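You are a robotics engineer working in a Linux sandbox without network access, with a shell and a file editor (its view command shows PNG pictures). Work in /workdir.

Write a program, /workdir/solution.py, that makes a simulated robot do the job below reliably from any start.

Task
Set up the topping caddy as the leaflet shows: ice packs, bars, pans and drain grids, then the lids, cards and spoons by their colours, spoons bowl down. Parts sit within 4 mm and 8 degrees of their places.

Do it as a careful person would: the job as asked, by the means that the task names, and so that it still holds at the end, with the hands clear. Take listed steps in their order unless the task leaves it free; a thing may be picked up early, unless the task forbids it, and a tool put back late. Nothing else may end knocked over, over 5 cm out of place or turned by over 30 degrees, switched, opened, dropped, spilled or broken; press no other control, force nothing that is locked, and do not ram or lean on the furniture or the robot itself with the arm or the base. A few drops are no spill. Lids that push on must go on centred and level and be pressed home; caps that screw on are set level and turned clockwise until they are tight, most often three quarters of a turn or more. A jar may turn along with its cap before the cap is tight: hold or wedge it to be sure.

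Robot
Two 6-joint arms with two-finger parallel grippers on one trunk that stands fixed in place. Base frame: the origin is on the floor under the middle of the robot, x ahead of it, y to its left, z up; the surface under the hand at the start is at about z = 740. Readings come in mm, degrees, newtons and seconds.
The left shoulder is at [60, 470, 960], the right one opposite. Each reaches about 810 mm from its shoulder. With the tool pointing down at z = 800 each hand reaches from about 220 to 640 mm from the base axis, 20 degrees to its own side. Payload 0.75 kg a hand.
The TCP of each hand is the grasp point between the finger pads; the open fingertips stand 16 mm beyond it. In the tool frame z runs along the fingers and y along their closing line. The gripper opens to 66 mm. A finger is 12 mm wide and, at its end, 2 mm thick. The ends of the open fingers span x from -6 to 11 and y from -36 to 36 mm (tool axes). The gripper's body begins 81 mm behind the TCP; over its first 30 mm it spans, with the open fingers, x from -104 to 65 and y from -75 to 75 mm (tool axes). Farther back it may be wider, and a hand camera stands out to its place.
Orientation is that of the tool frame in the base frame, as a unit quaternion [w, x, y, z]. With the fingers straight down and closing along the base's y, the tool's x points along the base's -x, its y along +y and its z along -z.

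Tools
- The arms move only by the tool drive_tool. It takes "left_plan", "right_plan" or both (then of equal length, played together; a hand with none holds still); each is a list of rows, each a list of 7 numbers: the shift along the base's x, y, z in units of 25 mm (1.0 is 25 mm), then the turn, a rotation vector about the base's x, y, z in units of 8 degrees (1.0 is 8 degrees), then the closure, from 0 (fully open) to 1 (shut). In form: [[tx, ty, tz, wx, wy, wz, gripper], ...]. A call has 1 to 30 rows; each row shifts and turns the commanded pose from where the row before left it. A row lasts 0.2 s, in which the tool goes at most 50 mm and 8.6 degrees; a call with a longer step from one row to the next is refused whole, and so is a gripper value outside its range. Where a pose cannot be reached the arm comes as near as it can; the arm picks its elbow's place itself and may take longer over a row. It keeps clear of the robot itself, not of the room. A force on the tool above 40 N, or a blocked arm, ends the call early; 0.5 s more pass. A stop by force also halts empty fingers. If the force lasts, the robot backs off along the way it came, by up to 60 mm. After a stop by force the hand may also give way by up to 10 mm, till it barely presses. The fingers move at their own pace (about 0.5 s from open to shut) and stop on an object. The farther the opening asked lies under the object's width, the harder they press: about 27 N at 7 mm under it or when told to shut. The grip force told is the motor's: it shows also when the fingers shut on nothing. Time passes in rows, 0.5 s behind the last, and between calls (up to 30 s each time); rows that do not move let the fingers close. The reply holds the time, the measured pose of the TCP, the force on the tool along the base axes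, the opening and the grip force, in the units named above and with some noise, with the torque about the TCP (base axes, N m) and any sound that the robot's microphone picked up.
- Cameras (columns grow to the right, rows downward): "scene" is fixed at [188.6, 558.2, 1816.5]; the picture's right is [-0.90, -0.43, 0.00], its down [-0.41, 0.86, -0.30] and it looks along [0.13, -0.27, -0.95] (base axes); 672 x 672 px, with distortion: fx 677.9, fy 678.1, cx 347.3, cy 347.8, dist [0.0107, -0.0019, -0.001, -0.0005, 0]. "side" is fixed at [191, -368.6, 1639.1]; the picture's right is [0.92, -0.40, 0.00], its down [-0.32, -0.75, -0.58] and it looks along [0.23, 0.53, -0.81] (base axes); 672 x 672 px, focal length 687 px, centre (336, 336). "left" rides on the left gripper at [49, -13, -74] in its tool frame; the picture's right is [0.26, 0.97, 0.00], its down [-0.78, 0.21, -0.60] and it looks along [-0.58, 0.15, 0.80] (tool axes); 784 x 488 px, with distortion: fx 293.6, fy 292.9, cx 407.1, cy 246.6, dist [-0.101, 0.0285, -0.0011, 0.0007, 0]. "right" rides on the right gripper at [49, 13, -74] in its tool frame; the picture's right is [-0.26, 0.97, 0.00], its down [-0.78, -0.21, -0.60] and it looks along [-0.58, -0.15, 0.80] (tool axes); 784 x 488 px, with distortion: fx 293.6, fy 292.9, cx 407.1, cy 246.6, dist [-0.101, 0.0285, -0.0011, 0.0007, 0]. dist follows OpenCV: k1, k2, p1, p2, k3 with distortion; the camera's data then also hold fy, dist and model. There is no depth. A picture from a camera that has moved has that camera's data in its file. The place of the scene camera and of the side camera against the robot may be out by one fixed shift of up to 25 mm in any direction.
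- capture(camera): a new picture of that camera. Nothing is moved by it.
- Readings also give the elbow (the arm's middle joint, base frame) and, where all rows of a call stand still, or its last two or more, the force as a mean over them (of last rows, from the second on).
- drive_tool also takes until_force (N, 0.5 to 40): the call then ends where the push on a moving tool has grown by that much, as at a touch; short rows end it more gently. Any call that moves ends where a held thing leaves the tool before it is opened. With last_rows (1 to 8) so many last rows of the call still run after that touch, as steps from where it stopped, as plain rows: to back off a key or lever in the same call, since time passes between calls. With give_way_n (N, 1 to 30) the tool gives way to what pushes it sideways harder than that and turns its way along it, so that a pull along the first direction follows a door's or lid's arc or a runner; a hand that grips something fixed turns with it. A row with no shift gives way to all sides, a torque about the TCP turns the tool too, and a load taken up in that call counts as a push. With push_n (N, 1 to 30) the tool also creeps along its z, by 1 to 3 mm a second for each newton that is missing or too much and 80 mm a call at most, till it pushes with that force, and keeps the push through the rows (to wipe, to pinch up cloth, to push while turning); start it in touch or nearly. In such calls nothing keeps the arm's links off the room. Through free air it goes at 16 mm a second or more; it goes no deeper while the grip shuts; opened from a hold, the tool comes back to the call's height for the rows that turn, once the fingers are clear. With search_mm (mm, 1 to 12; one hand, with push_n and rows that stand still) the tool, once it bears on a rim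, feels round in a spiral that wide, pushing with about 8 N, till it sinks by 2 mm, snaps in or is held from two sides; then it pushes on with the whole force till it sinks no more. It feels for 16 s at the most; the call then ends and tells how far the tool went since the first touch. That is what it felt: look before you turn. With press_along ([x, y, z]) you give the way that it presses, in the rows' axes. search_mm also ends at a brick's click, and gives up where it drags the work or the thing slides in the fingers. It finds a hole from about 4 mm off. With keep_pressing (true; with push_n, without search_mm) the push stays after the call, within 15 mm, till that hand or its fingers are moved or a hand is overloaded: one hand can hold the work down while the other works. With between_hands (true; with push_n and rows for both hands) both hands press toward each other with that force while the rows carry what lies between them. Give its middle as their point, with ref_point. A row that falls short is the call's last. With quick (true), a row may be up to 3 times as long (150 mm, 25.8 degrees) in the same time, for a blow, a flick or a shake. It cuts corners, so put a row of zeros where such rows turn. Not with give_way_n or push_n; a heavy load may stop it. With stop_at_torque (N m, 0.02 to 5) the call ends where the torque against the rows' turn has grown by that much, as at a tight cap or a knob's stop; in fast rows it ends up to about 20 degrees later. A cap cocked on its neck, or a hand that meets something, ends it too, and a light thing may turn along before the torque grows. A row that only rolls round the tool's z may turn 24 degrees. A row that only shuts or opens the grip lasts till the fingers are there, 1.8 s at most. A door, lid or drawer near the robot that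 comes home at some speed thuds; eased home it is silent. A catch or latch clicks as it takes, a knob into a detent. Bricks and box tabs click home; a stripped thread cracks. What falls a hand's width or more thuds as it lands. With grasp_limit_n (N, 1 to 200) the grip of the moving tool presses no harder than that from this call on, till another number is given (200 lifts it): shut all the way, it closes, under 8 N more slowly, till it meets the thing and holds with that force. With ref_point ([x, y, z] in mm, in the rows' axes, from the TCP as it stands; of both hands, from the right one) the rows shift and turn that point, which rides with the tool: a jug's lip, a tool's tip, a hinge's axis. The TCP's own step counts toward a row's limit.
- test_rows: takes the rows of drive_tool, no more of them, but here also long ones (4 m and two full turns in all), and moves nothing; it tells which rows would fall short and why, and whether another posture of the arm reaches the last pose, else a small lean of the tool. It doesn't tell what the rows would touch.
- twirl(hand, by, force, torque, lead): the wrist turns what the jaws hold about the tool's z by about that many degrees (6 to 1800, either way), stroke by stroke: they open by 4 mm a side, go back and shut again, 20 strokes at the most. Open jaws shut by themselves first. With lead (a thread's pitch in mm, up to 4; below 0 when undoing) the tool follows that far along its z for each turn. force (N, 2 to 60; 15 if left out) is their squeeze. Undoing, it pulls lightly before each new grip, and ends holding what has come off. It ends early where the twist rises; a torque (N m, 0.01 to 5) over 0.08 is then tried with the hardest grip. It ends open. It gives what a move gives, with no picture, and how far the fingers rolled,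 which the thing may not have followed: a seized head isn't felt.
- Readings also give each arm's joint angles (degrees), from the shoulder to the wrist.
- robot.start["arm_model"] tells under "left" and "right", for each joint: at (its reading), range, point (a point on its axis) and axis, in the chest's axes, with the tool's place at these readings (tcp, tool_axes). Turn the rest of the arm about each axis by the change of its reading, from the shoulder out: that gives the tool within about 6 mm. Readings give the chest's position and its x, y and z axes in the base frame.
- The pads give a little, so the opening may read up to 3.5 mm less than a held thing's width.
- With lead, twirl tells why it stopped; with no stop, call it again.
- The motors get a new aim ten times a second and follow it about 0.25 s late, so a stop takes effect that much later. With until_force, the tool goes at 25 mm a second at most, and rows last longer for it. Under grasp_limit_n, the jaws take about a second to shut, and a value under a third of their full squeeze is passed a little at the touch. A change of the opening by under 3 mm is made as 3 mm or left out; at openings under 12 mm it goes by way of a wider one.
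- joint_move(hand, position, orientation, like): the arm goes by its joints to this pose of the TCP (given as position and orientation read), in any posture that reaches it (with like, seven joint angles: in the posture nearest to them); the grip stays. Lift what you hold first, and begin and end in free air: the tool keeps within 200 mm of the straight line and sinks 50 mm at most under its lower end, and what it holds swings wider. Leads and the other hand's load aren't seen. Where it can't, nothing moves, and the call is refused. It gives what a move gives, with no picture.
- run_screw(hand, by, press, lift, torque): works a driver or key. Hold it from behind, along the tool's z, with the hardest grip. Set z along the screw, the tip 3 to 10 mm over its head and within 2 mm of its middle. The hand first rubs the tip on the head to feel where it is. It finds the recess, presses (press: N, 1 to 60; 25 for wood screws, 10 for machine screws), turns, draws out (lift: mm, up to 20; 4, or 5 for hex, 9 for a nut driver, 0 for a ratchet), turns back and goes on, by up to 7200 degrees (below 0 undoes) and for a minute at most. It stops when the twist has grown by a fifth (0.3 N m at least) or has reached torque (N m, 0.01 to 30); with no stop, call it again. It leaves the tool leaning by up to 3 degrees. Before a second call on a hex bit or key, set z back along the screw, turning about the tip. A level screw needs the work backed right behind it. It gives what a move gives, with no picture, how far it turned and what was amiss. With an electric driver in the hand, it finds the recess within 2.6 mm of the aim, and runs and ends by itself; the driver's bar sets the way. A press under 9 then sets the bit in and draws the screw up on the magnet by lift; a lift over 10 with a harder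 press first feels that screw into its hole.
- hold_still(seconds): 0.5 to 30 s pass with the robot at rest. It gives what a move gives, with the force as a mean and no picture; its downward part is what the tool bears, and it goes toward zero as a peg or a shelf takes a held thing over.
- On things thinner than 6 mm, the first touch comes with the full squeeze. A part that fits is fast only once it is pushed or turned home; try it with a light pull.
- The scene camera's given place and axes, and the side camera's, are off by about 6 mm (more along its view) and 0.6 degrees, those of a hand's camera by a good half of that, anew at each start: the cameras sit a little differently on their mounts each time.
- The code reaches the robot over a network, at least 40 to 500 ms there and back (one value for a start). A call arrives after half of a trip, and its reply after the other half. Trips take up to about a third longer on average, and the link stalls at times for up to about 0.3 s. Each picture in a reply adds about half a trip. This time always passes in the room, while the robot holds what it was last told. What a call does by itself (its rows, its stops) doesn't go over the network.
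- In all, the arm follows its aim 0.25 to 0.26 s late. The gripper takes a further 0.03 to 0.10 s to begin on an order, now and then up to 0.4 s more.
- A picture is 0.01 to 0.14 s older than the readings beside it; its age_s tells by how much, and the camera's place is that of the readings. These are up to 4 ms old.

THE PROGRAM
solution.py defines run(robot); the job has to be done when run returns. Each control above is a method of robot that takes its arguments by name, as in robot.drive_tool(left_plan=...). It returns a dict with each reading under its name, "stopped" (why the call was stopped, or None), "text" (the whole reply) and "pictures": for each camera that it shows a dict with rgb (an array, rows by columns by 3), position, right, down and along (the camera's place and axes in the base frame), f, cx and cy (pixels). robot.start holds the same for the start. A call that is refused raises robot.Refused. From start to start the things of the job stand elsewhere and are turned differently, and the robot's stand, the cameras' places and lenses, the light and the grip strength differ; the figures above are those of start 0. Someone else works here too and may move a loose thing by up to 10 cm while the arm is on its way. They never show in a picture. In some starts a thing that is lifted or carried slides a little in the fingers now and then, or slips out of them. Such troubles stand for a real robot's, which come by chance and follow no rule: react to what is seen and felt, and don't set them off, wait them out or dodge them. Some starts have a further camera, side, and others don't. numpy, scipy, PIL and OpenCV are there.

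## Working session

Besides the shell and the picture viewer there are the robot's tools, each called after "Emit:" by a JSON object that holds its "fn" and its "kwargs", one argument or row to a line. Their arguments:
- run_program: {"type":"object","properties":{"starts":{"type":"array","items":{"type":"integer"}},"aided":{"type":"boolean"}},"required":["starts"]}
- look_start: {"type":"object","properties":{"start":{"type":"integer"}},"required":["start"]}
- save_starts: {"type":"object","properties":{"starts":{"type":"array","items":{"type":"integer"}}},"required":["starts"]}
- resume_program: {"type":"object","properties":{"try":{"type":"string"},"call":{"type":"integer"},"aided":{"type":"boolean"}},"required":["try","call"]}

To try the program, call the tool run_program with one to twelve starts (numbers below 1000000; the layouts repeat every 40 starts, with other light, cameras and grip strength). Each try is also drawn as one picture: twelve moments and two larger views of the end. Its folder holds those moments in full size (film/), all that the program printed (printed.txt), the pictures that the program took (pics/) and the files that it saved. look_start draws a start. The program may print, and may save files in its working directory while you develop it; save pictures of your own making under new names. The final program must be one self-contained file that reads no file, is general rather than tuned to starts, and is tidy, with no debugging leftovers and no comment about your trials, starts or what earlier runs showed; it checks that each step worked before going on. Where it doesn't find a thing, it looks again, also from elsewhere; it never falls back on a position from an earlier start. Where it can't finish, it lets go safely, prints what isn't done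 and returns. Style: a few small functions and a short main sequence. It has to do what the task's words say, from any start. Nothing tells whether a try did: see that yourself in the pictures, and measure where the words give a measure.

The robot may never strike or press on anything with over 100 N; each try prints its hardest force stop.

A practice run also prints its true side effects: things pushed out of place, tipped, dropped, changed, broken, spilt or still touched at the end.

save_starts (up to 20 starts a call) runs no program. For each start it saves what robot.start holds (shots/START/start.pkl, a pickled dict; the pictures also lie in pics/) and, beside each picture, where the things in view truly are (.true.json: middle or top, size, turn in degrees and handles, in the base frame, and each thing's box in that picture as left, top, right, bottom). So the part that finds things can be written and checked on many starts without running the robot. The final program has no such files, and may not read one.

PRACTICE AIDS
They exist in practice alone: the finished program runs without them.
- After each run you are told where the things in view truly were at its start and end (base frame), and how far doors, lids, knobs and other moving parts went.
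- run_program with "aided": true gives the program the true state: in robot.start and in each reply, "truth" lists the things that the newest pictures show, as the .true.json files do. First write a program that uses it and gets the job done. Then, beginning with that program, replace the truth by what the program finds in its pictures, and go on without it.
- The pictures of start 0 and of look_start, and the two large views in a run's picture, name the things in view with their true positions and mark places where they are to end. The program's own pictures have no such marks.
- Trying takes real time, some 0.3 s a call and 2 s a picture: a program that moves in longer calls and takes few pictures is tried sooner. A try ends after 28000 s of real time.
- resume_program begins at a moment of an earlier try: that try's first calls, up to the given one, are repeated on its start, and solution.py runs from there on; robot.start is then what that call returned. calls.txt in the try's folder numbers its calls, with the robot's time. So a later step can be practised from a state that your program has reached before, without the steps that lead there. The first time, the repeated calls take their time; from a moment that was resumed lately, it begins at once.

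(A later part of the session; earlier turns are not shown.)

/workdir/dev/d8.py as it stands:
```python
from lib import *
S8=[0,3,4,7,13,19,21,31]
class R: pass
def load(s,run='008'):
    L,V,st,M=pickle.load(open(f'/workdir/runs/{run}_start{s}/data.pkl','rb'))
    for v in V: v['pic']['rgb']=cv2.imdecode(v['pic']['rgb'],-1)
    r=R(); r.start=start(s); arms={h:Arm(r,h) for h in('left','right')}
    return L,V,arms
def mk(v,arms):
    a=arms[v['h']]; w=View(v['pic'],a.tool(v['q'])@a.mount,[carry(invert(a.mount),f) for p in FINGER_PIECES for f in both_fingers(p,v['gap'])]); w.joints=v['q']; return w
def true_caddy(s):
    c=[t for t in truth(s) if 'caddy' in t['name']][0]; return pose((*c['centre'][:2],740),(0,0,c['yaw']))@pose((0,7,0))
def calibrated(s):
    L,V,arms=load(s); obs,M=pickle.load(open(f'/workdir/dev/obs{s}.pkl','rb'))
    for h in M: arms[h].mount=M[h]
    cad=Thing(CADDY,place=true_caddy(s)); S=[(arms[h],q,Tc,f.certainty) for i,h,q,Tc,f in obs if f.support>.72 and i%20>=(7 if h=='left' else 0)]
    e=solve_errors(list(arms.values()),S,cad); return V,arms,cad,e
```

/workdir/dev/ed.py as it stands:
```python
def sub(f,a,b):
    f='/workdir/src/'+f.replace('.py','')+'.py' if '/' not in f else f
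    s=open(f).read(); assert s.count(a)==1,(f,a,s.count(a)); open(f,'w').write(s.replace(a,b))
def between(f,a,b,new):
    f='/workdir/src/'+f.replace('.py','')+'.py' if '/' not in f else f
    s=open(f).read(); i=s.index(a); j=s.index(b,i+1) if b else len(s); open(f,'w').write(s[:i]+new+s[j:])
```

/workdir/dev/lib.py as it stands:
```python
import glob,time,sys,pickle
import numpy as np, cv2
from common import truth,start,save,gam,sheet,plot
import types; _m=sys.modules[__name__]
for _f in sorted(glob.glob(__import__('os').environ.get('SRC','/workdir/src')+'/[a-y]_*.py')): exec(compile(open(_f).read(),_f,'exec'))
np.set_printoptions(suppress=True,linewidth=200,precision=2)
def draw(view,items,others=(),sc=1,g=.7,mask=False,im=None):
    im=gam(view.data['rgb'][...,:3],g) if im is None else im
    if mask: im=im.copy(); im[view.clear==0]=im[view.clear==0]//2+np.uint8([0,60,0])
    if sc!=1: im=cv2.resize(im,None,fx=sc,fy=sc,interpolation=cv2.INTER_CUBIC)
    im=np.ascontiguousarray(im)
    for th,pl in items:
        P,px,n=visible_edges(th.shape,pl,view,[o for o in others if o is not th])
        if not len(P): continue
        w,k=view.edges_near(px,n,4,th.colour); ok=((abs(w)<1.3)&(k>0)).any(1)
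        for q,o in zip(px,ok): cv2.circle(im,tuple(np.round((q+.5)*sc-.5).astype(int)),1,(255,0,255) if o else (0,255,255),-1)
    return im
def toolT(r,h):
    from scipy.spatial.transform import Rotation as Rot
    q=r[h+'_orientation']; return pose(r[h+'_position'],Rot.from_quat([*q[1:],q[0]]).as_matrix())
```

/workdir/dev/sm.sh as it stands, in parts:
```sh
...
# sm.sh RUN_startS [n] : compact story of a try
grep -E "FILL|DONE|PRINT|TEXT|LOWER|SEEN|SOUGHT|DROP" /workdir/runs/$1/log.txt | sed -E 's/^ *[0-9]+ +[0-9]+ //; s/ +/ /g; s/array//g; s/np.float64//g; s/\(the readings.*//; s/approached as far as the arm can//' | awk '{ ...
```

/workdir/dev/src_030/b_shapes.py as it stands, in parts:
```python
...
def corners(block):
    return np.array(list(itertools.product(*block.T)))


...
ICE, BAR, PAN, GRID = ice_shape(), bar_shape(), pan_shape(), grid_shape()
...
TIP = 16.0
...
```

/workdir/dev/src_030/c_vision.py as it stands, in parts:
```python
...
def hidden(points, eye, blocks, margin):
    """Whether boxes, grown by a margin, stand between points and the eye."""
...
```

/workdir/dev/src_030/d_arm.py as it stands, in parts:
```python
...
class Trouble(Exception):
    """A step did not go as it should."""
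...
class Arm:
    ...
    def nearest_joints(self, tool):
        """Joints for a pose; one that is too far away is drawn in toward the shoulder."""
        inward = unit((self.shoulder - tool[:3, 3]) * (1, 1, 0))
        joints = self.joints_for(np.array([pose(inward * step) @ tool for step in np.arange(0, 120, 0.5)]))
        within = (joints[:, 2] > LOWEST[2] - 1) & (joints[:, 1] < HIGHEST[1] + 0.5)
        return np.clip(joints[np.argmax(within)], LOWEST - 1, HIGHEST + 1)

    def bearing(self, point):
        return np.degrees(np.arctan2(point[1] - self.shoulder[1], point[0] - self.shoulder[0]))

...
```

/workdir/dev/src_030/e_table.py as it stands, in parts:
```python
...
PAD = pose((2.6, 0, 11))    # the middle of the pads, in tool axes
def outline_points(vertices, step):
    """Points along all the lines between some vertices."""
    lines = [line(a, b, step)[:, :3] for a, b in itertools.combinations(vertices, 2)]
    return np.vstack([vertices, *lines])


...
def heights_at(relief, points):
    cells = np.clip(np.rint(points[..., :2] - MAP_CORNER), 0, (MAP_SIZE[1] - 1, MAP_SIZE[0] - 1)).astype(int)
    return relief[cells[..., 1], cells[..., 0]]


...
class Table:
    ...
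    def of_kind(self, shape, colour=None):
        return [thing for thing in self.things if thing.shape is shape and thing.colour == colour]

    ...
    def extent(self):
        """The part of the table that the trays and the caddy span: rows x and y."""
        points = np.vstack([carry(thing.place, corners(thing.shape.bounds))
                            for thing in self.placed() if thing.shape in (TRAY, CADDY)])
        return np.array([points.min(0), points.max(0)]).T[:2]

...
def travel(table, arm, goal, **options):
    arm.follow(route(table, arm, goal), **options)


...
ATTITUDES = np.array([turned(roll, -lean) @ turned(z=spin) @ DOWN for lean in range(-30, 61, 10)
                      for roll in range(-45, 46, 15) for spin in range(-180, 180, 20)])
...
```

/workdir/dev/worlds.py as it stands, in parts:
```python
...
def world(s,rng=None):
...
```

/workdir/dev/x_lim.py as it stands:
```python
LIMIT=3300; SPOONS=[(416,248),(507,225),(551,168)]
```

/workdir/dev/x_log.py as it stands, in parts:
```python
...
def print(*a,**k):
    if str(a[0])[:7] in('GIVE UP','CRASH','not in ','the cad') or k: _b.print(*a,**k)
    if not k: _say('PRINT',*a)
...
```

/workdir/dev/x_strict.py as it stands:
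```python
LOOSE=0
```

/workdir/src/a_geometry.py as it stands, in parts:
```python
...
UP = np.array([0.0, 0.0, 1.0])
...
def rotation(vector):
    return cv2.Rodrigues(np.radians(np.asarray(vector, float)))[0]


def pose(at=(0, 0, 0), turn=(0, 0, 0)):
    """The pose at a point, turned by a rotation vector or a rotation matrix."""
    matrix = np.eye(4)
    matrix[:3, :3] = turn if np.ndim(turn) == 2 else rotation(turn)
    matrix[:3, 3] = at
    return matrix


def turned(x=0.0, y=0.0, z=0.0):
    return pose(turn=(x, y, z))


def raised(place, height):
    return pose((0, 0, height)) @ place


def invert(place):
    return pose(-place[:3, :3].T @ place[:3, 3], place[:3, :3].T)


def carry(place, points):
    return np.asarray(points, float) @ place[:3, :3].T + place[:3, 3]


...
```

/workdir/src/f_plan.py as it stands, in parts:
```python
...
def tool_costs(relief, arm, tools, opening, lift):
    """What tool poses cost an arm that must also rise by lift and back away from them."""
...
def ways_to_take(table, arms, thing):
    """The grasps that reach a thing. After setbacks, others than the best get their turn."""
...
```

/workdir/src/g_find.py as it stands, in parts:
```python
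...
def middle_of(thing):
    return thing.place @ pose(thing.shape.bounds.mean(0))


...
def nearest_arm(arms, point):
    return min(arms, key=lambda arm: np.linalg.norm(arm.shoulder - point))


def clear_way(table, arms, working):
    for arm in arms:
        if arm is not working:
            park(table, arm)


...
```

View /workdir/runs/031_start1013/film.png

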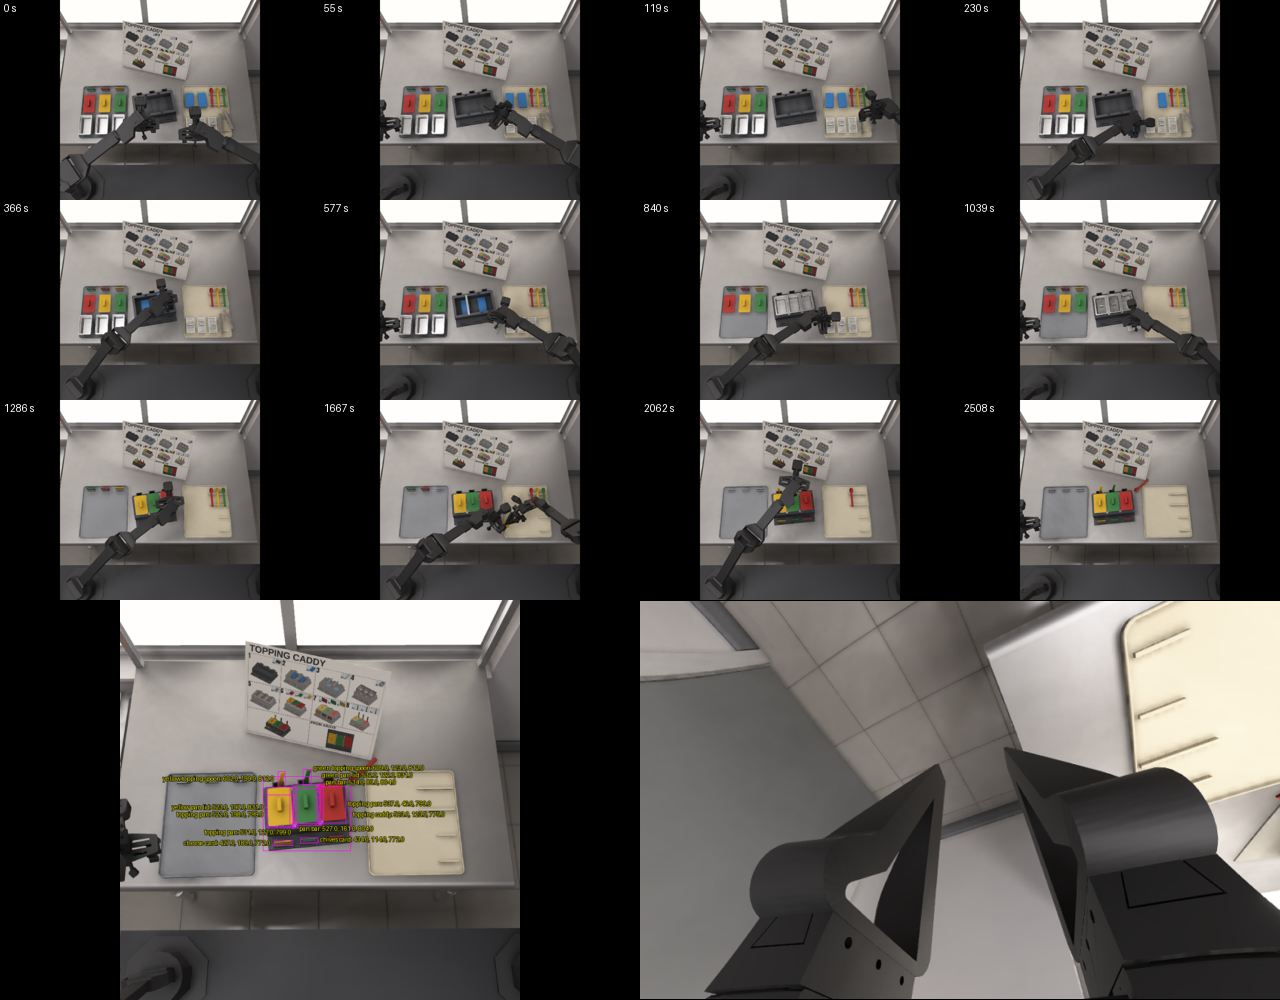

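View /workdir/runs/031_start1017/film.png

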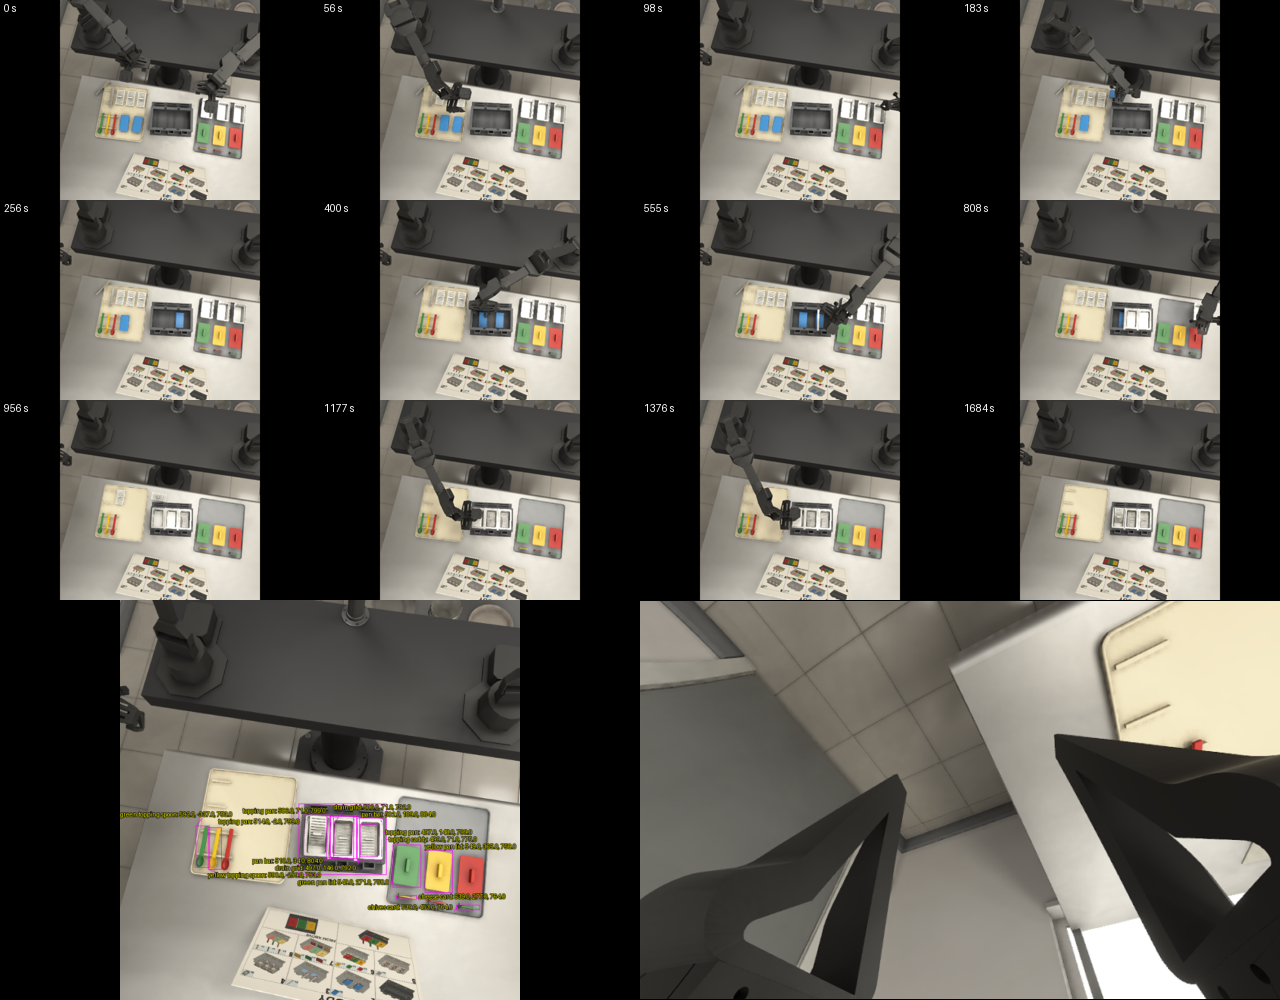

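```bash
cd /workdir/dev; python - <<'E'
from ed import *
between('h_hands','def nudge(','''    clear_way(table, arms, arm)
    travel(table, arm, arm.nearest_joints(raised(tool, 30)), then=1)''','''def ways_to_nudge(table, arms, thing):
    """Arms, tool poses and steps that draw a thing into the open and within reach, with their costs."""
    crowd, relief, middle = table.relief(12, thing), table.relief(0, thing), middle_of(thing)[:3, 3]
    points, front = carry(thing.place, outline_points(corners(thing.shape.bounds), 10)), table.extent()[0, 0]
    above = middle + np.arange(60, -30, -1)[:, None] * UP
    local = carry(invert(thing.place), above)
    spot = above[np.argmax(hidden(local, local[0], thing.shape.blocks, 0))]
    for arm, yaw in itertools.product(arms, range(0, 360, 30)):
        step = 25 * rotation((0, 0, yaw))[0]
        tools = pose(spot) @ turned(z=arm.bearing(spot)) @ ATTITUDES @ pose((-PAD[0, 3], 0, -TIP))
        costs = sum(tool_costs(relief, arm, pose(shift + 4 * UP) @ tools, 0, 20) for shift in (0, step))
        costs += 16 * (1 + tools[:, 2, 2])
        crowding = (heights_at(crowd, points + step) + np.maximum(front - (points + step)[:, 0], 0)).mean()
        too_far = max(np.linalg.norm(middle + step - nearest_arm(arms, middle).shoulder) - 660, 0)
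        yield costs.min() + 3 * crowding + too_far, arm, tools[costs.argmin()], step


def nudge(table, arms, thing):
    """Draws along a thing that the fingers cannot get round, with their tips on it."""
    cost, arm, tool, step = min(ways_to_nudge(table, arms, thing), key=lambda way: way[0])
    if np.isinf(cost):
        raise Trouble(f"no hand gets at the {thing}")
''')
E
cd /workdir; python dev/build.py x_log.py x_strict.py x_guard.py x_lim.py; cat dev/worlds.py | head -40; sed -n 1,60p dev/sim.py
```

```text
2406 lines
from d8 import *
def world(s,rng=None):
    T=Table(); T.caddy.place=true_caddy(s); tr=truth(s); get=lambda n:[t for t in tr if n in t['name']]
    def P(t,z=None,turn=0): return pose((*t['centre'][:2],t['foot_top_z'][0] if z is None else z),(0,0,t['yaw']+turn))
    def add(sh,c,p): T.things.append(Thing(sh,c,p)); return p
    for t in get('ice'): add(ICE,'blue',P(t))
    for t in get('pan bar'): add(BAR,None,P(t,t['centre'][2]-6))
    pans=[add(PAN,None,P(t)) for t in get('topping pan')]
    y=add(LID,'yellow',P(get('yellow pan')[0])); g=add(LID,'green',P(get('green pan')[0])); add(LID,'red',y@invert(g)@y if abs(offset(y,g)[5])<2 else y@pose((-94,0,0)))
    a=add(CARD,'yellow',P(get('cheese')[0])); b=add(CARD,'green',P(get('chives')[0])); c=add(CARD,'red',pose((a[:3,3]+b[:3,3])/2,a[:3,:3]))
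    for p in(a,b,c): add(HOLDER,None,p)
    add(TRAY,None,levelled(c,740)@pose((0,-139,0)))
    y=add(SPOON,'yellow',P(get('yellow top')[0],747.5)); add(SPOON,'green',P(get('green top')[0],747.5)); add(SPOON,'red',y@pose((38,0,0)))
    tray=levelled(y,740)@turned(z=180)@pose((-75,-87.5,0)); add(TRAY,None,tray); add(RAILS,None,tray)
    for t in get('grid'): add(GRID,None,P(t,744 if t['tilt']<2 else 746))
    add(GRID,None,tray@pose((27,-85,4)))
    r=R(); r.start=start(s); arms=[Arm(r,h) for h in('left','right')]
    if rng is not None:
        for a in arms: a.error=rng.normal(size=6)*[1,.2,.2,3,1.3,2.5]
    return T,arms
"""sim.py START... : dry run of the flow with a kinematic stand-in robot and an oracle for the fits"""
import lib
from worlds import *
from scipy.spatial.transform import Rotation as Rot
import collections,traceback
cv2.setNumThreads(1)
V='-v' in sys.argv
class Fake:
    class Refused(Exception): pass
    def __init__(s,st): s.start=st; s.n=0; s.pics=0; s.rows=0; s.warn=collections.Counter()
    def bind(s,T,arms):
        s.T=T; s.arms={a.side:a for a in arms}; s.c={a.side:a.aim.copy() for a in arms}; s.q={a.side:a.joints.copy() for a in arms}; s.gap={a.side:66. for a in arms}
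        for a in arms: a.robot=s
    def reply(s):
        r=dict(stopped=None,text='',time_s=s.n)
        for h,a in s.arms.items():
            p=a.forward(s.q[h]); x=Rot.from_matrix(p[:3,:3]).as_quat(); r[h+'_position']=p[:3,3]; r[h+'_orientation']=[x[3],*x[:3]]; r[h+'_finger_gap']=s.gap[h]; r[h+'_contact_force']=[0,0,0]; r[h+'_finger_force']=0; r[h+'_joint angles']=[0]*7
        return r
    def drive_tool(s,**k):
        s.n+=1
        for key,rows in k.items():
            if not key.endswith('_plan'): continue
            h=key[:-5]; a=s.arms[h]; assert 1<=len(rows)<=30; rel=s.T.relief(); worst=99; s.rows+=len(rows)
            for r in rows:
                st=np.array(r[:6])*(25,25,25,8,8,8); assert np.linalg.norm(st[:3])<50 and np.linalg.norm(st[3:])<8.6 and 0<=r[6]<=1
                s.c[h]=stepped(s.c[h],st); c=a.inverse(s.c[h]); up,fo=np.sin(np.radians([c[1]+SHOULDER_BEND,c[1]+c[2]]))
                if np.linalg.norm(a.forward(c)[:3,3]-s.c[h][:3,3])>3 or (c<LOWEST-4).any() or (c>HIGHEST+4).any(): s.warn[f'limit {h} {s.slot} {np.flatnonzero((c<LOWEST-4)|(c>HIGHEST+4))}']+=1
                c-=np.array([0,-.85*up-.5*fo,-.6*fo,0,0,0]); f=np.array([.1,.45+.45*up,.35,.1,.1,.1]); s.q[h]=np.clip(s.q[h],c-f,c+f)
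                s.gap[h]=max(66*(1-r[6]),a.load.width-.7 if a.load else W.get(h,0))
                worst=min(worst,clearance(rel,a.tool(s.q[h]),hand_points(s.gap[h])) if not(r[6]==1 and not a.load) else 99)
            who=[f.name for f in traceback.extract_stack() if f.name in('take','lift','seat','put_down','hand_over','let_go','close_on','inspect','lower','hover','park','nudge','slide_caddy','look_from')]
            if worst<-2: s.warn[f'touch {s.slot} {"/".join(who)} {round(worst/5)*5}']+=1
        return s.reply()
    def capture(s,camera):
        s.pics+=1; a=s.arms[camera]; p=a.forward(s.q[camera])@a.nominal_mount
        return dict(pictures={camera:dict(s.start['pictures'][camera],position=p[:3,3],right=p[:3,0],down=p[:3,1],along=p[:3,2])})
def oracle(thing,views,guess,spread,others=(),frame=None): return Fit(guess,.9,100,np.eye(6))
lib.fit=oracle; SAID=collections.Counter(); lib.print=lambda *a:SAID.update([str(a[0])[:40]])
lib.spot_caddy=lambda T,a,v,r=0:Fit(T.caddy.place,.9,100)
W={}; _co=lib.close_on
def co(T,th,pl,o):
    W[o.arm.side]=o.grasp.width-.7
    try: _co(T,th,pl,o)
    finally: W.clear()
lib.close_on=co
for f in [a[2:] for a in sys.argv if a[:2]=='-x']: exec(compile(open(f).read(),f,'exec'),lib.__dict__)
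fill,all_slots=lib.fill,lib.all_slots
for st in [int(a) for a in sys.argv[1:] if a[0]!='-']:
    T,arms=world(st,np.random.default_rng(st)); F=Fake(start(st)); F.bind(T,arms); getattr(lib,'_S',{}).update(table=T,arms=arms,cad=dict(centre=[0,0])); t0=time.time(); slots=all_slots(); out=[]; F.slot=''
    for a in arms: park(T,a)
    for sl in slots:
        sl.thing=choose_thing(T,sl,slots); F.slot=str(sl.thing); n=F.n
        try: fill(T,arms,sl); out.append(str(F.n-n))
        except (Trouble,DeadEnd) as e:
            out.append('XX'); sl.thing.place=sl.place(T)
            for a in arms: a.load=None
    print(st,' '.join(out),'calls',F.n,'%.0fs'%(time.time()-t0),str(dict(F.warn))[:330],str(dict(SAID))[:200],flush=True); SAID.clear()
```

```bash
cd /workdir/dev; cat > q11.py <<'E'
import lib
from worlds import *
T,arms=world(39)
ice=T.of_kind(ICE,'blue')[0]; ice.place=pose((528,5,740),(0,0,-93))
t=time.time()
for c,a,tool,step in sorted(ways_to_nudge(T,arms,ice),key=lambda w:w[0])[:6]: print(round(c-3*740,1),a.side,tool[:3,2].round(2),step.round())
print(time.time()-t, len(ways_to_take(T,arms,ice)))
E
timeout 200 python q11.py
```

```text
62.9 right [ 0.24  0.24 -0.94] [-22. -12.   0.]
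63.4 left [ 0.42 -0.06 -0.91] [-22. -12.   0.]
75.6 right [ 0.24  0.24 -0.94] [-12. -22.   0.]
78.9 left [ 0.24 -0.24 -0.94] [-12. -22.   0.]
83.0 right [ 0.24  0.24 -0.94] [-25.  -0.   0.]
83.2 left [ 0.42 -0.06 -0.91] [-25.  -0.   0.]
0.7871458530426025 0
```

Emit:
{"fn": "run_program", "kwargs": {
  "starts": [1013,1017,1039,1018,1029,1036],
  "aided": true
}}

```text
start 1013: the program ran to its end; ended at 3878 s after 1414 calls; force stops 0; side effects: none; picture: runs/032_start1013/film.png
truly, at the start (base frame, mm): topping caddy middle [517.0, 116.0, 775.0], turned -81.0 degrees; ice pack middle [564.0, -99.0, 754.0], turned -92.0 degrees; pan bar middle [416.0, -281.0, 756.0], turned -89.0 degrees; ice pack middle [565.0, -177.0, 754.0], turned -86.0 degrees; pan bar middle [443.0, -326.0, 757.0], turned 110.0 degrees; topping pan middle [405.0, 510.0, 769.0], turned -89.0 degrees; drain grid middle [409.0, -99.0, 758.0], turned -89.0 degrees; yellow pan lid middle [548.0, 418.0, 758.0], turned -89.0 degrees; cheese card middle [639.0, 332.0, 764.0], turned -89.0 degrees; yellow topping spoon middle [583.0, -275.0, 753.0], turned 91.0 degrees; topping pan middle [407.0, 416.0, 769.0], turned -89.0 degrees; drain grid middle [409.0, -165.0, 758.0], turned -89.0 degrees; green pan lid middle [549.0, 324.0, 758.0], turned -89.0 degrees; chives card middle [636.0, 508.0, 764.0], turned -89.0 degrees; green topping spoon middle [583.0, -313.0, 753.0], turned 91.0 degrees; topping pan middle [408.0, 322.0, 769.0], turned -89.0 degrees
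truly, at the end (base frame, mm): topping caddy middle [532.0, 105.0, 775.0], turned -76.0 degrees; ice pack middle [526.0, 157.0, 762.0], turned 104.0 degrees; pan bar middle [529.0, 144.0, 804.0], turned 104.0 degrees; ice pack middle [545.0, 58.0, 762.0], turned -77.0 degrees; pan bar middle [546.0, 70.0, 804.0], turned 104.0 degrees; topping pan middle [555.0, 35.0, 799.0], turned 103.0 degrees; drain grid middle [517.0, 179.0, 792.0], turned -76.0 degrees; yellow pan lid middle [518.0, 181.0, 831.0], turned -76.0 degrees; cheese card middle [427.0, 158.0, 772.0], turned -76.0 degrees; yellow topping spoon middle [599.0, 192.0, 813.0], turned -77.0 degrees; topping pan middle [538.0, 108.0, 799.0], turned 103.0 degrees; drain grid middle [538.0, 110.0, 792.0], turned 103.0 degrees; green pan lid middle [538.0, 109.0, 831.0], turned -77.0 degrees; chives card middle [445.0, 85.0, 772.0], turned 104.0 degrees; green topping spoon middle [615.0, 127.0, 813.0], turned -76.0 degrees; topping pan middle [519.0, 181.0, 799.0], turned -76.0 degrees
not in place: red spoon
calls 1414 real 2099 s, in robot 1449 s, cpu 615 s rss 333

start 1017: the program ran to its end; ended at 2286 s after 1038 calls; force stops 0; side effects: none; picture: runs/032_start1017/film.png
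truly, at the start (base frame, mm): topping caddy middle [499.0, 71.0, 775.0], turned -84.0 degrees; ice pack middle [564.0, -124.0, 754.0], turned -90.0 degrees; pan bar middle [423.0, -311.0, 756.0], turned -87.0 degrees; ice pack middle [568.0, -202.0, 754.0], turned -84.0 degrees; pan bar middle [371.0, -382.0, 756.0], turned 52.0 degrees; topping pan middle [408.0, 459.0, 769.0], turned -90.0 degrees; drain grid middle [409.0, -129.0, 758.0], turned -87.0 degrees; yellow pan lid middle [549.0, 365.0, 758.0], turned -90.0 degrees; cheese card middle [639.0, 277.0, 764.0], turned -90.0 degrees; yellow topping spoon middle [590.0, -299.0, 753.0], turned 93.0 degrees; topping pan middle [408.0, 365.0, 769.0], turned -90.0 degrees; drain grid middle [412.0, -195.0, 758.0], turned -87.0 degrees; green pan lid middle [549.0, 271.0, 758.0], turned -90.0 degrees; chives card middle [639.0, 453.0, 764.0], turned -90.0 degrees; green topping spoon middle [592.0, -337.0, 753.0], turned 93.0 degrees; topping pan middle [408.0, 271.0, 769.0], turned -90.0 degrees
truly, at the end (base frame, mm): topping caddy middle [499.0, 71.0, 775.0], turned -84.0 degrees; ice pack middle [500.0, 122.0, 762.0], turned 96.0 degrees; pan bar middle [502.0, 109.0, 804.0], turned 96.0 degrees; ice pack middle [514.0, 20.0, 762.0], turned 96.0 degrees; pan bar middle [510.0, 34.0, 804.0], turned -84.0 degrees; topping pan middle [514.0, -6.0, 799.0], turned 96.0 degrees; drain grid middle [496.0, 147.0, 792.0], turned -83.0 degrees; yellow pan lid middle [496.0, 147.0, 831.0], turned -84.0 degrees; cheese card middle [402.0, 136.0, 772.0], turned -84.0 degrees; yellow topping spoon middle [574.0, 153.0, 814.0], turned -84.0 degrees; topping pan middle [506.0, 71.0, 799.0], turned 96.0 degrees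; drain grid middle [507.0, 71.0, 792.0], turned 96.0 degrees; green pan lid middle [507.0, 71.0, 831.0], turned -84.0 degrees; chives card middle [410.0, 61.0, 772.0], turned -84.0 degrees; green topping spoon middle [581.0, 78.0, 814.0], turned -84.0 degrees; topping pan middle [495.0, 147.0, 799.0], turned -84.0 degrees
the caddy is set up
calls 1038 real 1146 s, in robot 940 s, cpu 164 s rss 239

start 1039: the program ran to its end; ended at 1896 s after 808 calls; force stops 0; side effects: none; picture: runs/032_start1039/film.png
truly, at the start (base frame, mm): topping caddy middle [447.0, 154.0, 775.0], turned -85.0 degrees; ice pack middle [529.0, -62.0, 754.0], turned -97.0 degrees; pan bar middle [367.0, -231.0, 756.0], turned -94.0 degrees; ice pack middle [524.0, -140.0, 754.0], turned -91.0 degrees; pan bar middle [365.0, -267.0, 756.0], turned -94.0 degrees; topping pan middle [358.0, 559.0, 769.0], turned -90.0 degrees; drain grid middle [375.0, -49.0, 758.0], turned -94.0 degrees; yellow pan lid middle [499.0, 465.0, 758.0], turned -90.0 degrees; cheese card middle [589.0, 377.0, 764.0], turned -90.0 degrees; yellow topping spoon middle [535.0, -239.0, 753.0], turned 86.0 degrees; topping pan middle [358.0, 465.0, 769.0], turned -90.0 degrees; drain grid middle [370.0, -115.0, 758.0], turned -94.0 degrees; green pan lid middle [499.0, 371.0, 758.0], turned -90.0 degrees; chives card middle [589.0, 553.0, 764.0], turned -90.0 degrees; green topping spoon middle [532.0, -277.0, 753.0], turned 86.0 degrees; topping pan middle [358.0, 371.0, 769.0], turned -90.0 degrees
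truly, at the end (base frame, mm): topping caddy middle [447.0, 153.0, 775.0], turned -85.0 degrees; pan bar middle [452.0, 192.0, 804.0], turned -85.0 degrees; ice pack middle [460.0, 104.0, 762.0], turned 94.0 degrees; pan bar middle [458.0, 116.0, 804.0], turned -85.0 degrees; topping pan middle [462.0, 79.0, 799.0], turned 93.0 degrees; drain grid middle [449.0, 228.0, 792.0], turned -87.0 degrees; yellow pan lid middle [447.0, 230.0, 831.0], turned -86.0 degrees; cheese card middle [352.0, 221.0, 772.0], turned -85.0 degrees; yellow topping spoon middle [525.0, 234.0, 814.0], turned -85.0 degrees; topping pan middle [454.0, 154.0, 799.0], turned 94.0 degrees; drain grid middle [455.0, 152.0, 792.0], turned -86.0 degrees; green pan lid middle [454.0, 154.0, 831.0], turned -86.0 degrees; chives card middle [358.0, 147.0, 772.0], turned 95.0 degrees; green topping spoon middle [531.0, 160.0, 814.0], turned -86.0 degrees; topping pan middle [447.0, 230.0, 799.0], turned -86.0 degrees; drain grid middle [462.0, 78.0, 792.0], turned 93.0 degrees
the caddy is set up
calls 808 real 950 s, in robot 781 s, cpu 119 s rss 214

start 1018: the program ran to its end; ended at 2430 s after 1007 calls; force stops 0; side effects: none; picture: runs/032_start1018/film.png
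truly, at the start (base frame, mm): topping caddy middle [470.0, 87.0, 775.0], turned -90.0 degrees; ice pack middle [567.0, -95.0, 754.0], turned -93.0 degrees; pan bar middle [417.0, -275.0, 756.0], turned -90.0 degrees; ice pack middle [567.0, -173.0, 754.0], turned -87.0 degrees; pan bar middle [440.0, -342.0, 756.0], turned 69.0 degrees; topping pan middle [397.0, 506.0, 769.0], turned -90.0 degrees; drain grid middle [412.0, -93.0, 758.0], turned -90.0 degrees; yellow pan lid middle [538.0, 412.0, 758.0], turned -90.0 degrees; cheese card middle [628.0, 324.0, 764.0], turned -90.0 degrees; yellow topping spoon middle [585.0, -271.0, 753.0], turned 90.0 degrees; topping pan middle [397.0, 412.0, 769.0], turned -90.0 degrees; drain grid middle [412.0, -159.0, 758.0], turned -90.0 degrees; green pan lid middle [538.0, 318.0, 758.0], turned -90.0 degrees; chives card middle [628.0, 500.0, 764.0], turned -90.0 degrees; green topping spoon middle [585.0, -309.0, 753.0], turned 90.0 degrees; topping pan middle [397.0, 318.0, 769.0], turned -90.0 degrees
truly, at the end (base frame, mm): topping caddy middle [470.0, 87.0, 775.0], turned -90.0 degrees; ice pack middle [478.0, 139.0, 762.0], turned 90.0 degrees; pan bar middle [478.0, 125.0, 804.0], turned 91.0 degrees; ice pack middle [479.0, 37.0, 762.0], turned 90.0 degrees; pan bar middle [477.0, 49.0, 804.0], turned -90.0 degrees; topping pan middle [478.0, 12.0, 799.0], turned 91.0 degrees; drain grid middle [477.0, 163.0, 792.0], turned -90.0 degrees; yellow pan lid middle [477.0, 163.0, 831.0], turned -90.0 degrees; cheese card middle [381.0, 162.0, 772.0], turned 91.0 degrees; yellow topping spoon middle [556.0, 162.0, 814.0], turned -90.0 degrees; topping pan middle [477.0, 86.0, 799.0], turned 91.0 degrees; drain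 grid middle [477.0, 86.0, 792.0], turned -89.0 degrees; green pan lid middle [477.0, 86.0, 831.0], turned -90.0 degrees; chives card middle [381.0, 87.0, 772.0], turned 91.0 degrees; green topping spoon middle [554.0, 87.0, 814.0], turned -89.0 degrees; topping pan middle [476.0, 163.0, 799.0], turned -90.0 degrees
the caddy is set up
calls 1007 real 1150 s, in robot 966 s, cpu 139 s rss 223

start 1029: the program ran to its end; ended at 1880 s after 889 calls; force stops 0; side effects: none; picture: runs/032_start1029/film.png
truly, at the start (base frame, mm): topping caddy middle [475.0, 211.0, 775.0], turned -90.0 degrees; ice pack middle [564.0, 3.0, 754.0], turned -95.0 degrees; pan bar middle [408.0, -172.0, 756.0], turned -92.0 degrees; ice pack middle [561.0, -75.0, 754.0], turned -89.0 degrees; pan bar middle [404.0, -253.0, 746.0], turned 73.0 degrees; topping pan middle [408.0, 609.0, 769.0], turned -90.0 degrees; drain grid middle [409.0, 10.0, 758.0], turned -92.0 degrees; yellow pan lid middle [549.0, 515.0, 758.0], turned -90.0 degrees; cheese card middle [639.0, 427.0, 764.0], turned -90.0 degrees; yellow topping spoon middle [576.0, -174.0, 753.0], turned 88.0 degrees; topping pan middle [408.0, 515.0, 769.0], turned -90.0 degrees; drain grid middle [407.0, -56.0, 758.0], turned -92.0 degrees; green pan lid middle [549.0, 421.0, 758.0], turned -90.0 degrees; chives card middle [639.0, 603.0, 764.0], turned -90.0 degrees; green topping spoon middle [574.0, -212.0, 753.0], turned 88.0 degrees; topping pan middle [408.0, 421.0, 769.0], turned -90.0 degrees
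truly, at the end (base frame, mm): topping caddy middle [475.0, 210.0, 775.0], turned -89.0 degrees; ice pack middle [482.0, 258.0, 762.0], turned 90.0 degrees; pan bar middle [482.0, 248.0, 804.0], turned 91.0 degrees; ice pack middle [483.0, 162.0, 762.0], turned 91.0 degrees; pan bar middle [482.0, 172.0, 804.0], turned 178.0 degrees; topping pan middle [484.0, 134.0, 799.0], turned 90.0 degrees; drain grid middle [481.0, 284.0, 792.0], turned -90.0 degrees; yellow pan lid middle [480.0, 285.0, 831.0], turned -90.0 degrees; cheese card middle [386.0, 286.0, 772.0], turned -90.0 degrees; yellow topping spoon middle [558.0, 287.0, 814.0], turned -89.0 degrees; topping pan middle [484.0, 210.0, 799.0], turned 90.0 degrees; drain grid middle [484.0, 209.0, 792.0], turned -90.0 degrees; green pan lid middle [484.0, 209.0, 831.0], turned -90.0 degrees; chives card middle [386.0, 209.0, 772.0], turned -89.0 degrees; green topping spoon middle [558.0, 209.0, 814.0], turned -90.0 degrees; topping pan middle [480.0, 285.0, 799.0], turned -90.0 degrees
the caddy is set up
calls 889 real 965 s, in robot 805 s, cpu 123 s rss 223

start 1036: the program ran to its end; ended at 2476 s after 1078 calls; force stops 0; side effects: none; picture: runs/032_start1036/film.png
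truly, at the start (base frame, mm): topping caddy middle [508.0, 221.0, 775.0], turned -91.0 degrees; ice pack middle [559.0, 0.0, 754.0], turned -88.0 degrees; pan bar middle [424.0, -192.0, 756.0], turned -85.0 degrees; ice pack middle [565.0, -78.0, 754.0], turned -82.0 degrees; pan bar middle [427.0, -228.0, 756.0], turned -85.0 degrees; topping pan middle [408.0, 609.0, 769.0], turned -90.0 degrees; drain grid middle [404.0, -11.0, 758.0], turned -85.0 degrees; yellow pan lid middle [549.0, 515.0, 758.0], turned -90.0 degrees; cheese card middle [639.0, 427.0, 764.0], turned -90.0 degrees; yellow topping spoon middle [591.0, -174.0, 753.0], turned 95.0 degrees; topping pan middle [408.0, 515.0, 769.0], turned -90.0 degrees; drain grid middle [409.0, -77.0, 758.0], turned -85.0 degrees; green pan lid middle [549.0, 421.0, 758.0], turned -90.0 degrees; chives card middle [639.0, 603.0, 764.0], turned -90.0 degrees; green topping spoon middle [594.0, -212.0, 753.0], turned 95.0 degrees; topping pan middle [408.0, 421.0, 769.0], turned -90.0 degrees
truly, at the end (base frame, mm): topping caddy middle [509.0, 221.0, 775.0], turned -91.0 degrees; ice pack middle [516.0, 270.0, 762.0], turned -91.0 degrees; pan bar middle [516.0, 259.0, 804.0], turned -90.0 degrees; ice pack middle [516.0, 169.0, 762.0], turned 89.0 degrees; pan bar middle [516.0, 183.0, 804.0], turned 89.0 degrees; topping pan middle [516.0, 145.0, 799.0], turned 89.0 degrees; drain grid middle [518.0, 295.0, 792.0], turned -92.0 degrees; yellow pan lid middle [517.0, 297.0, 831.0], turned -91.0 degrees; cheese card middle [420.0, 297.0, 772.0], turned 90.0 degrees; yellow topping spoon middle [593.0, 295.0, 814.0], turned -90.0 degrees; topping pan middle [517.0, 220.0, 799.0], turned 89.0 degrees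; drain grid middle [516.0, 219.0, 792.0], turned -91.0 degrees; green pan lid middle [517.0, 220.0, 831.0], turned -91.0 degrees; chives card middle [420.0, 222.0, 772.0], turned 90.0 degrees; green topping spoon middle [592.0, 218.0, 814.0], turned -91.0 degrees; topping pan middle [517.0, 297.0, 799.0], turned -91.0 degrees
the caddy is set up
calls 1078 real 1335 s, in robot 978 s, cpu 304 s rss 262
```

```bash
cd /workdir; for s in 1013 1017 1039 1018 1029 1036; do echo "== $s"; grep -E "PRINT|set_down|nudge" runs/032_start$s/log.txt | sed -E 's/^ *[0-9]+ +[0-9]+ //; s/ +/ /g; s/PRINT //' | cut -c1-70 | awk '{k=$0; sub(/^c[0-9]+ /,"",k); if(k==p){n++} else {if(n)printf " x%d",n+1; printf "\n%s",$0; n=0}; p=k} END{if(n)printf " x%d",n+1; print ""}'; done; grep -A0 -E "^ *[0-9]+ +[0-9]+ c[0-9]+ +-> \[\(array" runs/032_start*/log.txt | sed 's/array//g; s/  */ /g' | cut -c1-260
```

```text
== 1013

c112 the blue ice pack is not where it was
c242 the bar slipped out of the right hand
c333 the pan does not sit right x3
c773 the yellow spoon does not sit right
c890 the red spoon did not go in
c910 the red spoon does not sit right
c925 the left arm did not get through: out of reach
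c933 nudge 
c945 the red spoon is not where it was
c962 nudge 
c977 the red spoon is not where it was
c996 nudge 
c1010 the red spoon is not where it was
c1045 nudge 
c1061 the red spoon is not where it was
c1095 nudge 
c1108 the red spoon is not where it was
c1127 nudge 
c1141 the red spoon is not where it was
c1176 nudge 
c1191 the red spoon is not where it was
c1254 nudge 
c1269 the red spoon is not where it was
c1332 nudge 
c1346 the red spoon is not where it was
c1365 nudge 
c1380 the red spoon is not where it was
c1399 nudge 
c1413 the red spoon is not where it was
c1413 the red spoon does not get into its place
c1414 not in place: red spoon
== 1017

c159 the blue ice pack does not sit right x2
c371 the drain grid did not go in x9
c551 set_down 
c569 the drain grid is not where it was
c632 the drain grid did not go in
c636 the drain grid has slid in the fingers
c765 the red lid did not go in
c908 the yellow spoon does not sit right
c1038 the caddy is set up
== 1039

c383 the drain grid has slid in the fingers
c427 the drain grid does not sit right
c602 the red card did not go in
c664 the yellow spoon does not sit right
c808 the caddy is set up
== 1018

c203 the bar did not go in
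c216 the bar does not sit right
c271 the bar did not go in x3
c584 the yellow card did not go in x3
c774 the fingers met something at the red spoon
c823 the red spoon does not sit right x2
c877 the yellow spoon does not sit right
c883 the red spoon does not sit right
c907 the yellow spoon does not sit right x2
c953 the red spoon does not sit right x2
c1007 the caddy is set up
== 1029

c184 nudge 
c530 the yellow card does not sit right x3
c659 the red card did not go in
c722 the yellow spoon does not sit right
c838 the red spoon does not sit right
c889 the caddy is set up
== 1036

c208 nudge 
c221 the bar is not where it was
c238 nudge 
c250 the bar is not where it was
c267 nudge 
c279 the bar is not where it was
c296 nudge 
c308 the bar is not where it was x2
c374 nudge 
c386 the bar is not where it was
c524 the pan does not sit right x3
c628 the drain grid is not where it was
c1078 the caddy is set up
runs/032_start1013/log.txt: 100 145 c51 -> [(([-0.5, 0. , -0.1, 1.2, -1.2, -1.2]), ([ 1.4, -0.5, 0.8, 0. , 0. , -0. ])), (([ 0.7, 0.2, -0.6, -2.4, -0.2, -2.6]), ([ 0.8, -0.5, 0.7, 0.1, 0.1, -0. ]))]
--
runs/032_start1017/log.txt: 100 134 c51 -> [(([ 0.1, 0.1, -0.2, 0.8, -0. , -0.2]), ([ 0.6, -0.1, 0.5, 0. , -0. , -0. ])), (([ 0.4, -0.3, 0.4, -0.4, -2.1, 4.9]), ([-0. , 0.2, 0.4, -0. , 0.1, 0. ]))]
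--
runs/032_start1018/log.txt: 108 143 c51 -> [(([-1.1, -0. , 0.3, 1.8, 0.5, -4.9]), ([ 1. , -0.2, -0.2, -0. , -0.1, -0. ])), (([ 0.4, 0.1, 0.1, -2.3, 3.3, -1.8]), ([ 0. , 0.3, -0.5, 0.1, 0. , -0. ]))]
--
runs/032_start1029/log.txt: 100 136 c51 -> [(([-0.8, -0. , 0.2, 2.1, 1.5, -1.3]), ([ 1.3, 0.1, 1. , 0.1, -0. , -0. ])), (([ 0.9, 0.1, -0. , -2.8, 1.6, 3.7]), ([0.3, 0.2, 0.9, 0. , 0.2, 0. ]))]
--
runs/032_start1036/log.txt: 107 136 c51 -> [(([-1.6, 0. , -0. , 2.8, -2.2, -2.8]), ([ 0.8, -0.3, -0.1, 0.1, -0. , -0. ])), (([-1.4, -0.1, 0.3, 2. , 1.1, -2.5]), ([ 1.1, -0.9, -0.1, 0.1, 0.1, -0. ]))]
--
runs/032_start1039/log.txt: 112 148 c51 -> [(([-2.2, 0.6, -0.7, 7. , 1.6, -0.4]), ([ 1.6, -0.4, 0.7, -0.1, 0. , -0. ])), (([-0.8, -0.6, 0.3, 2.9, 0.1, -2.5]), ([ 1.6, -0.1, 2.2, -0.2, 0.2, -0. ]))]
```

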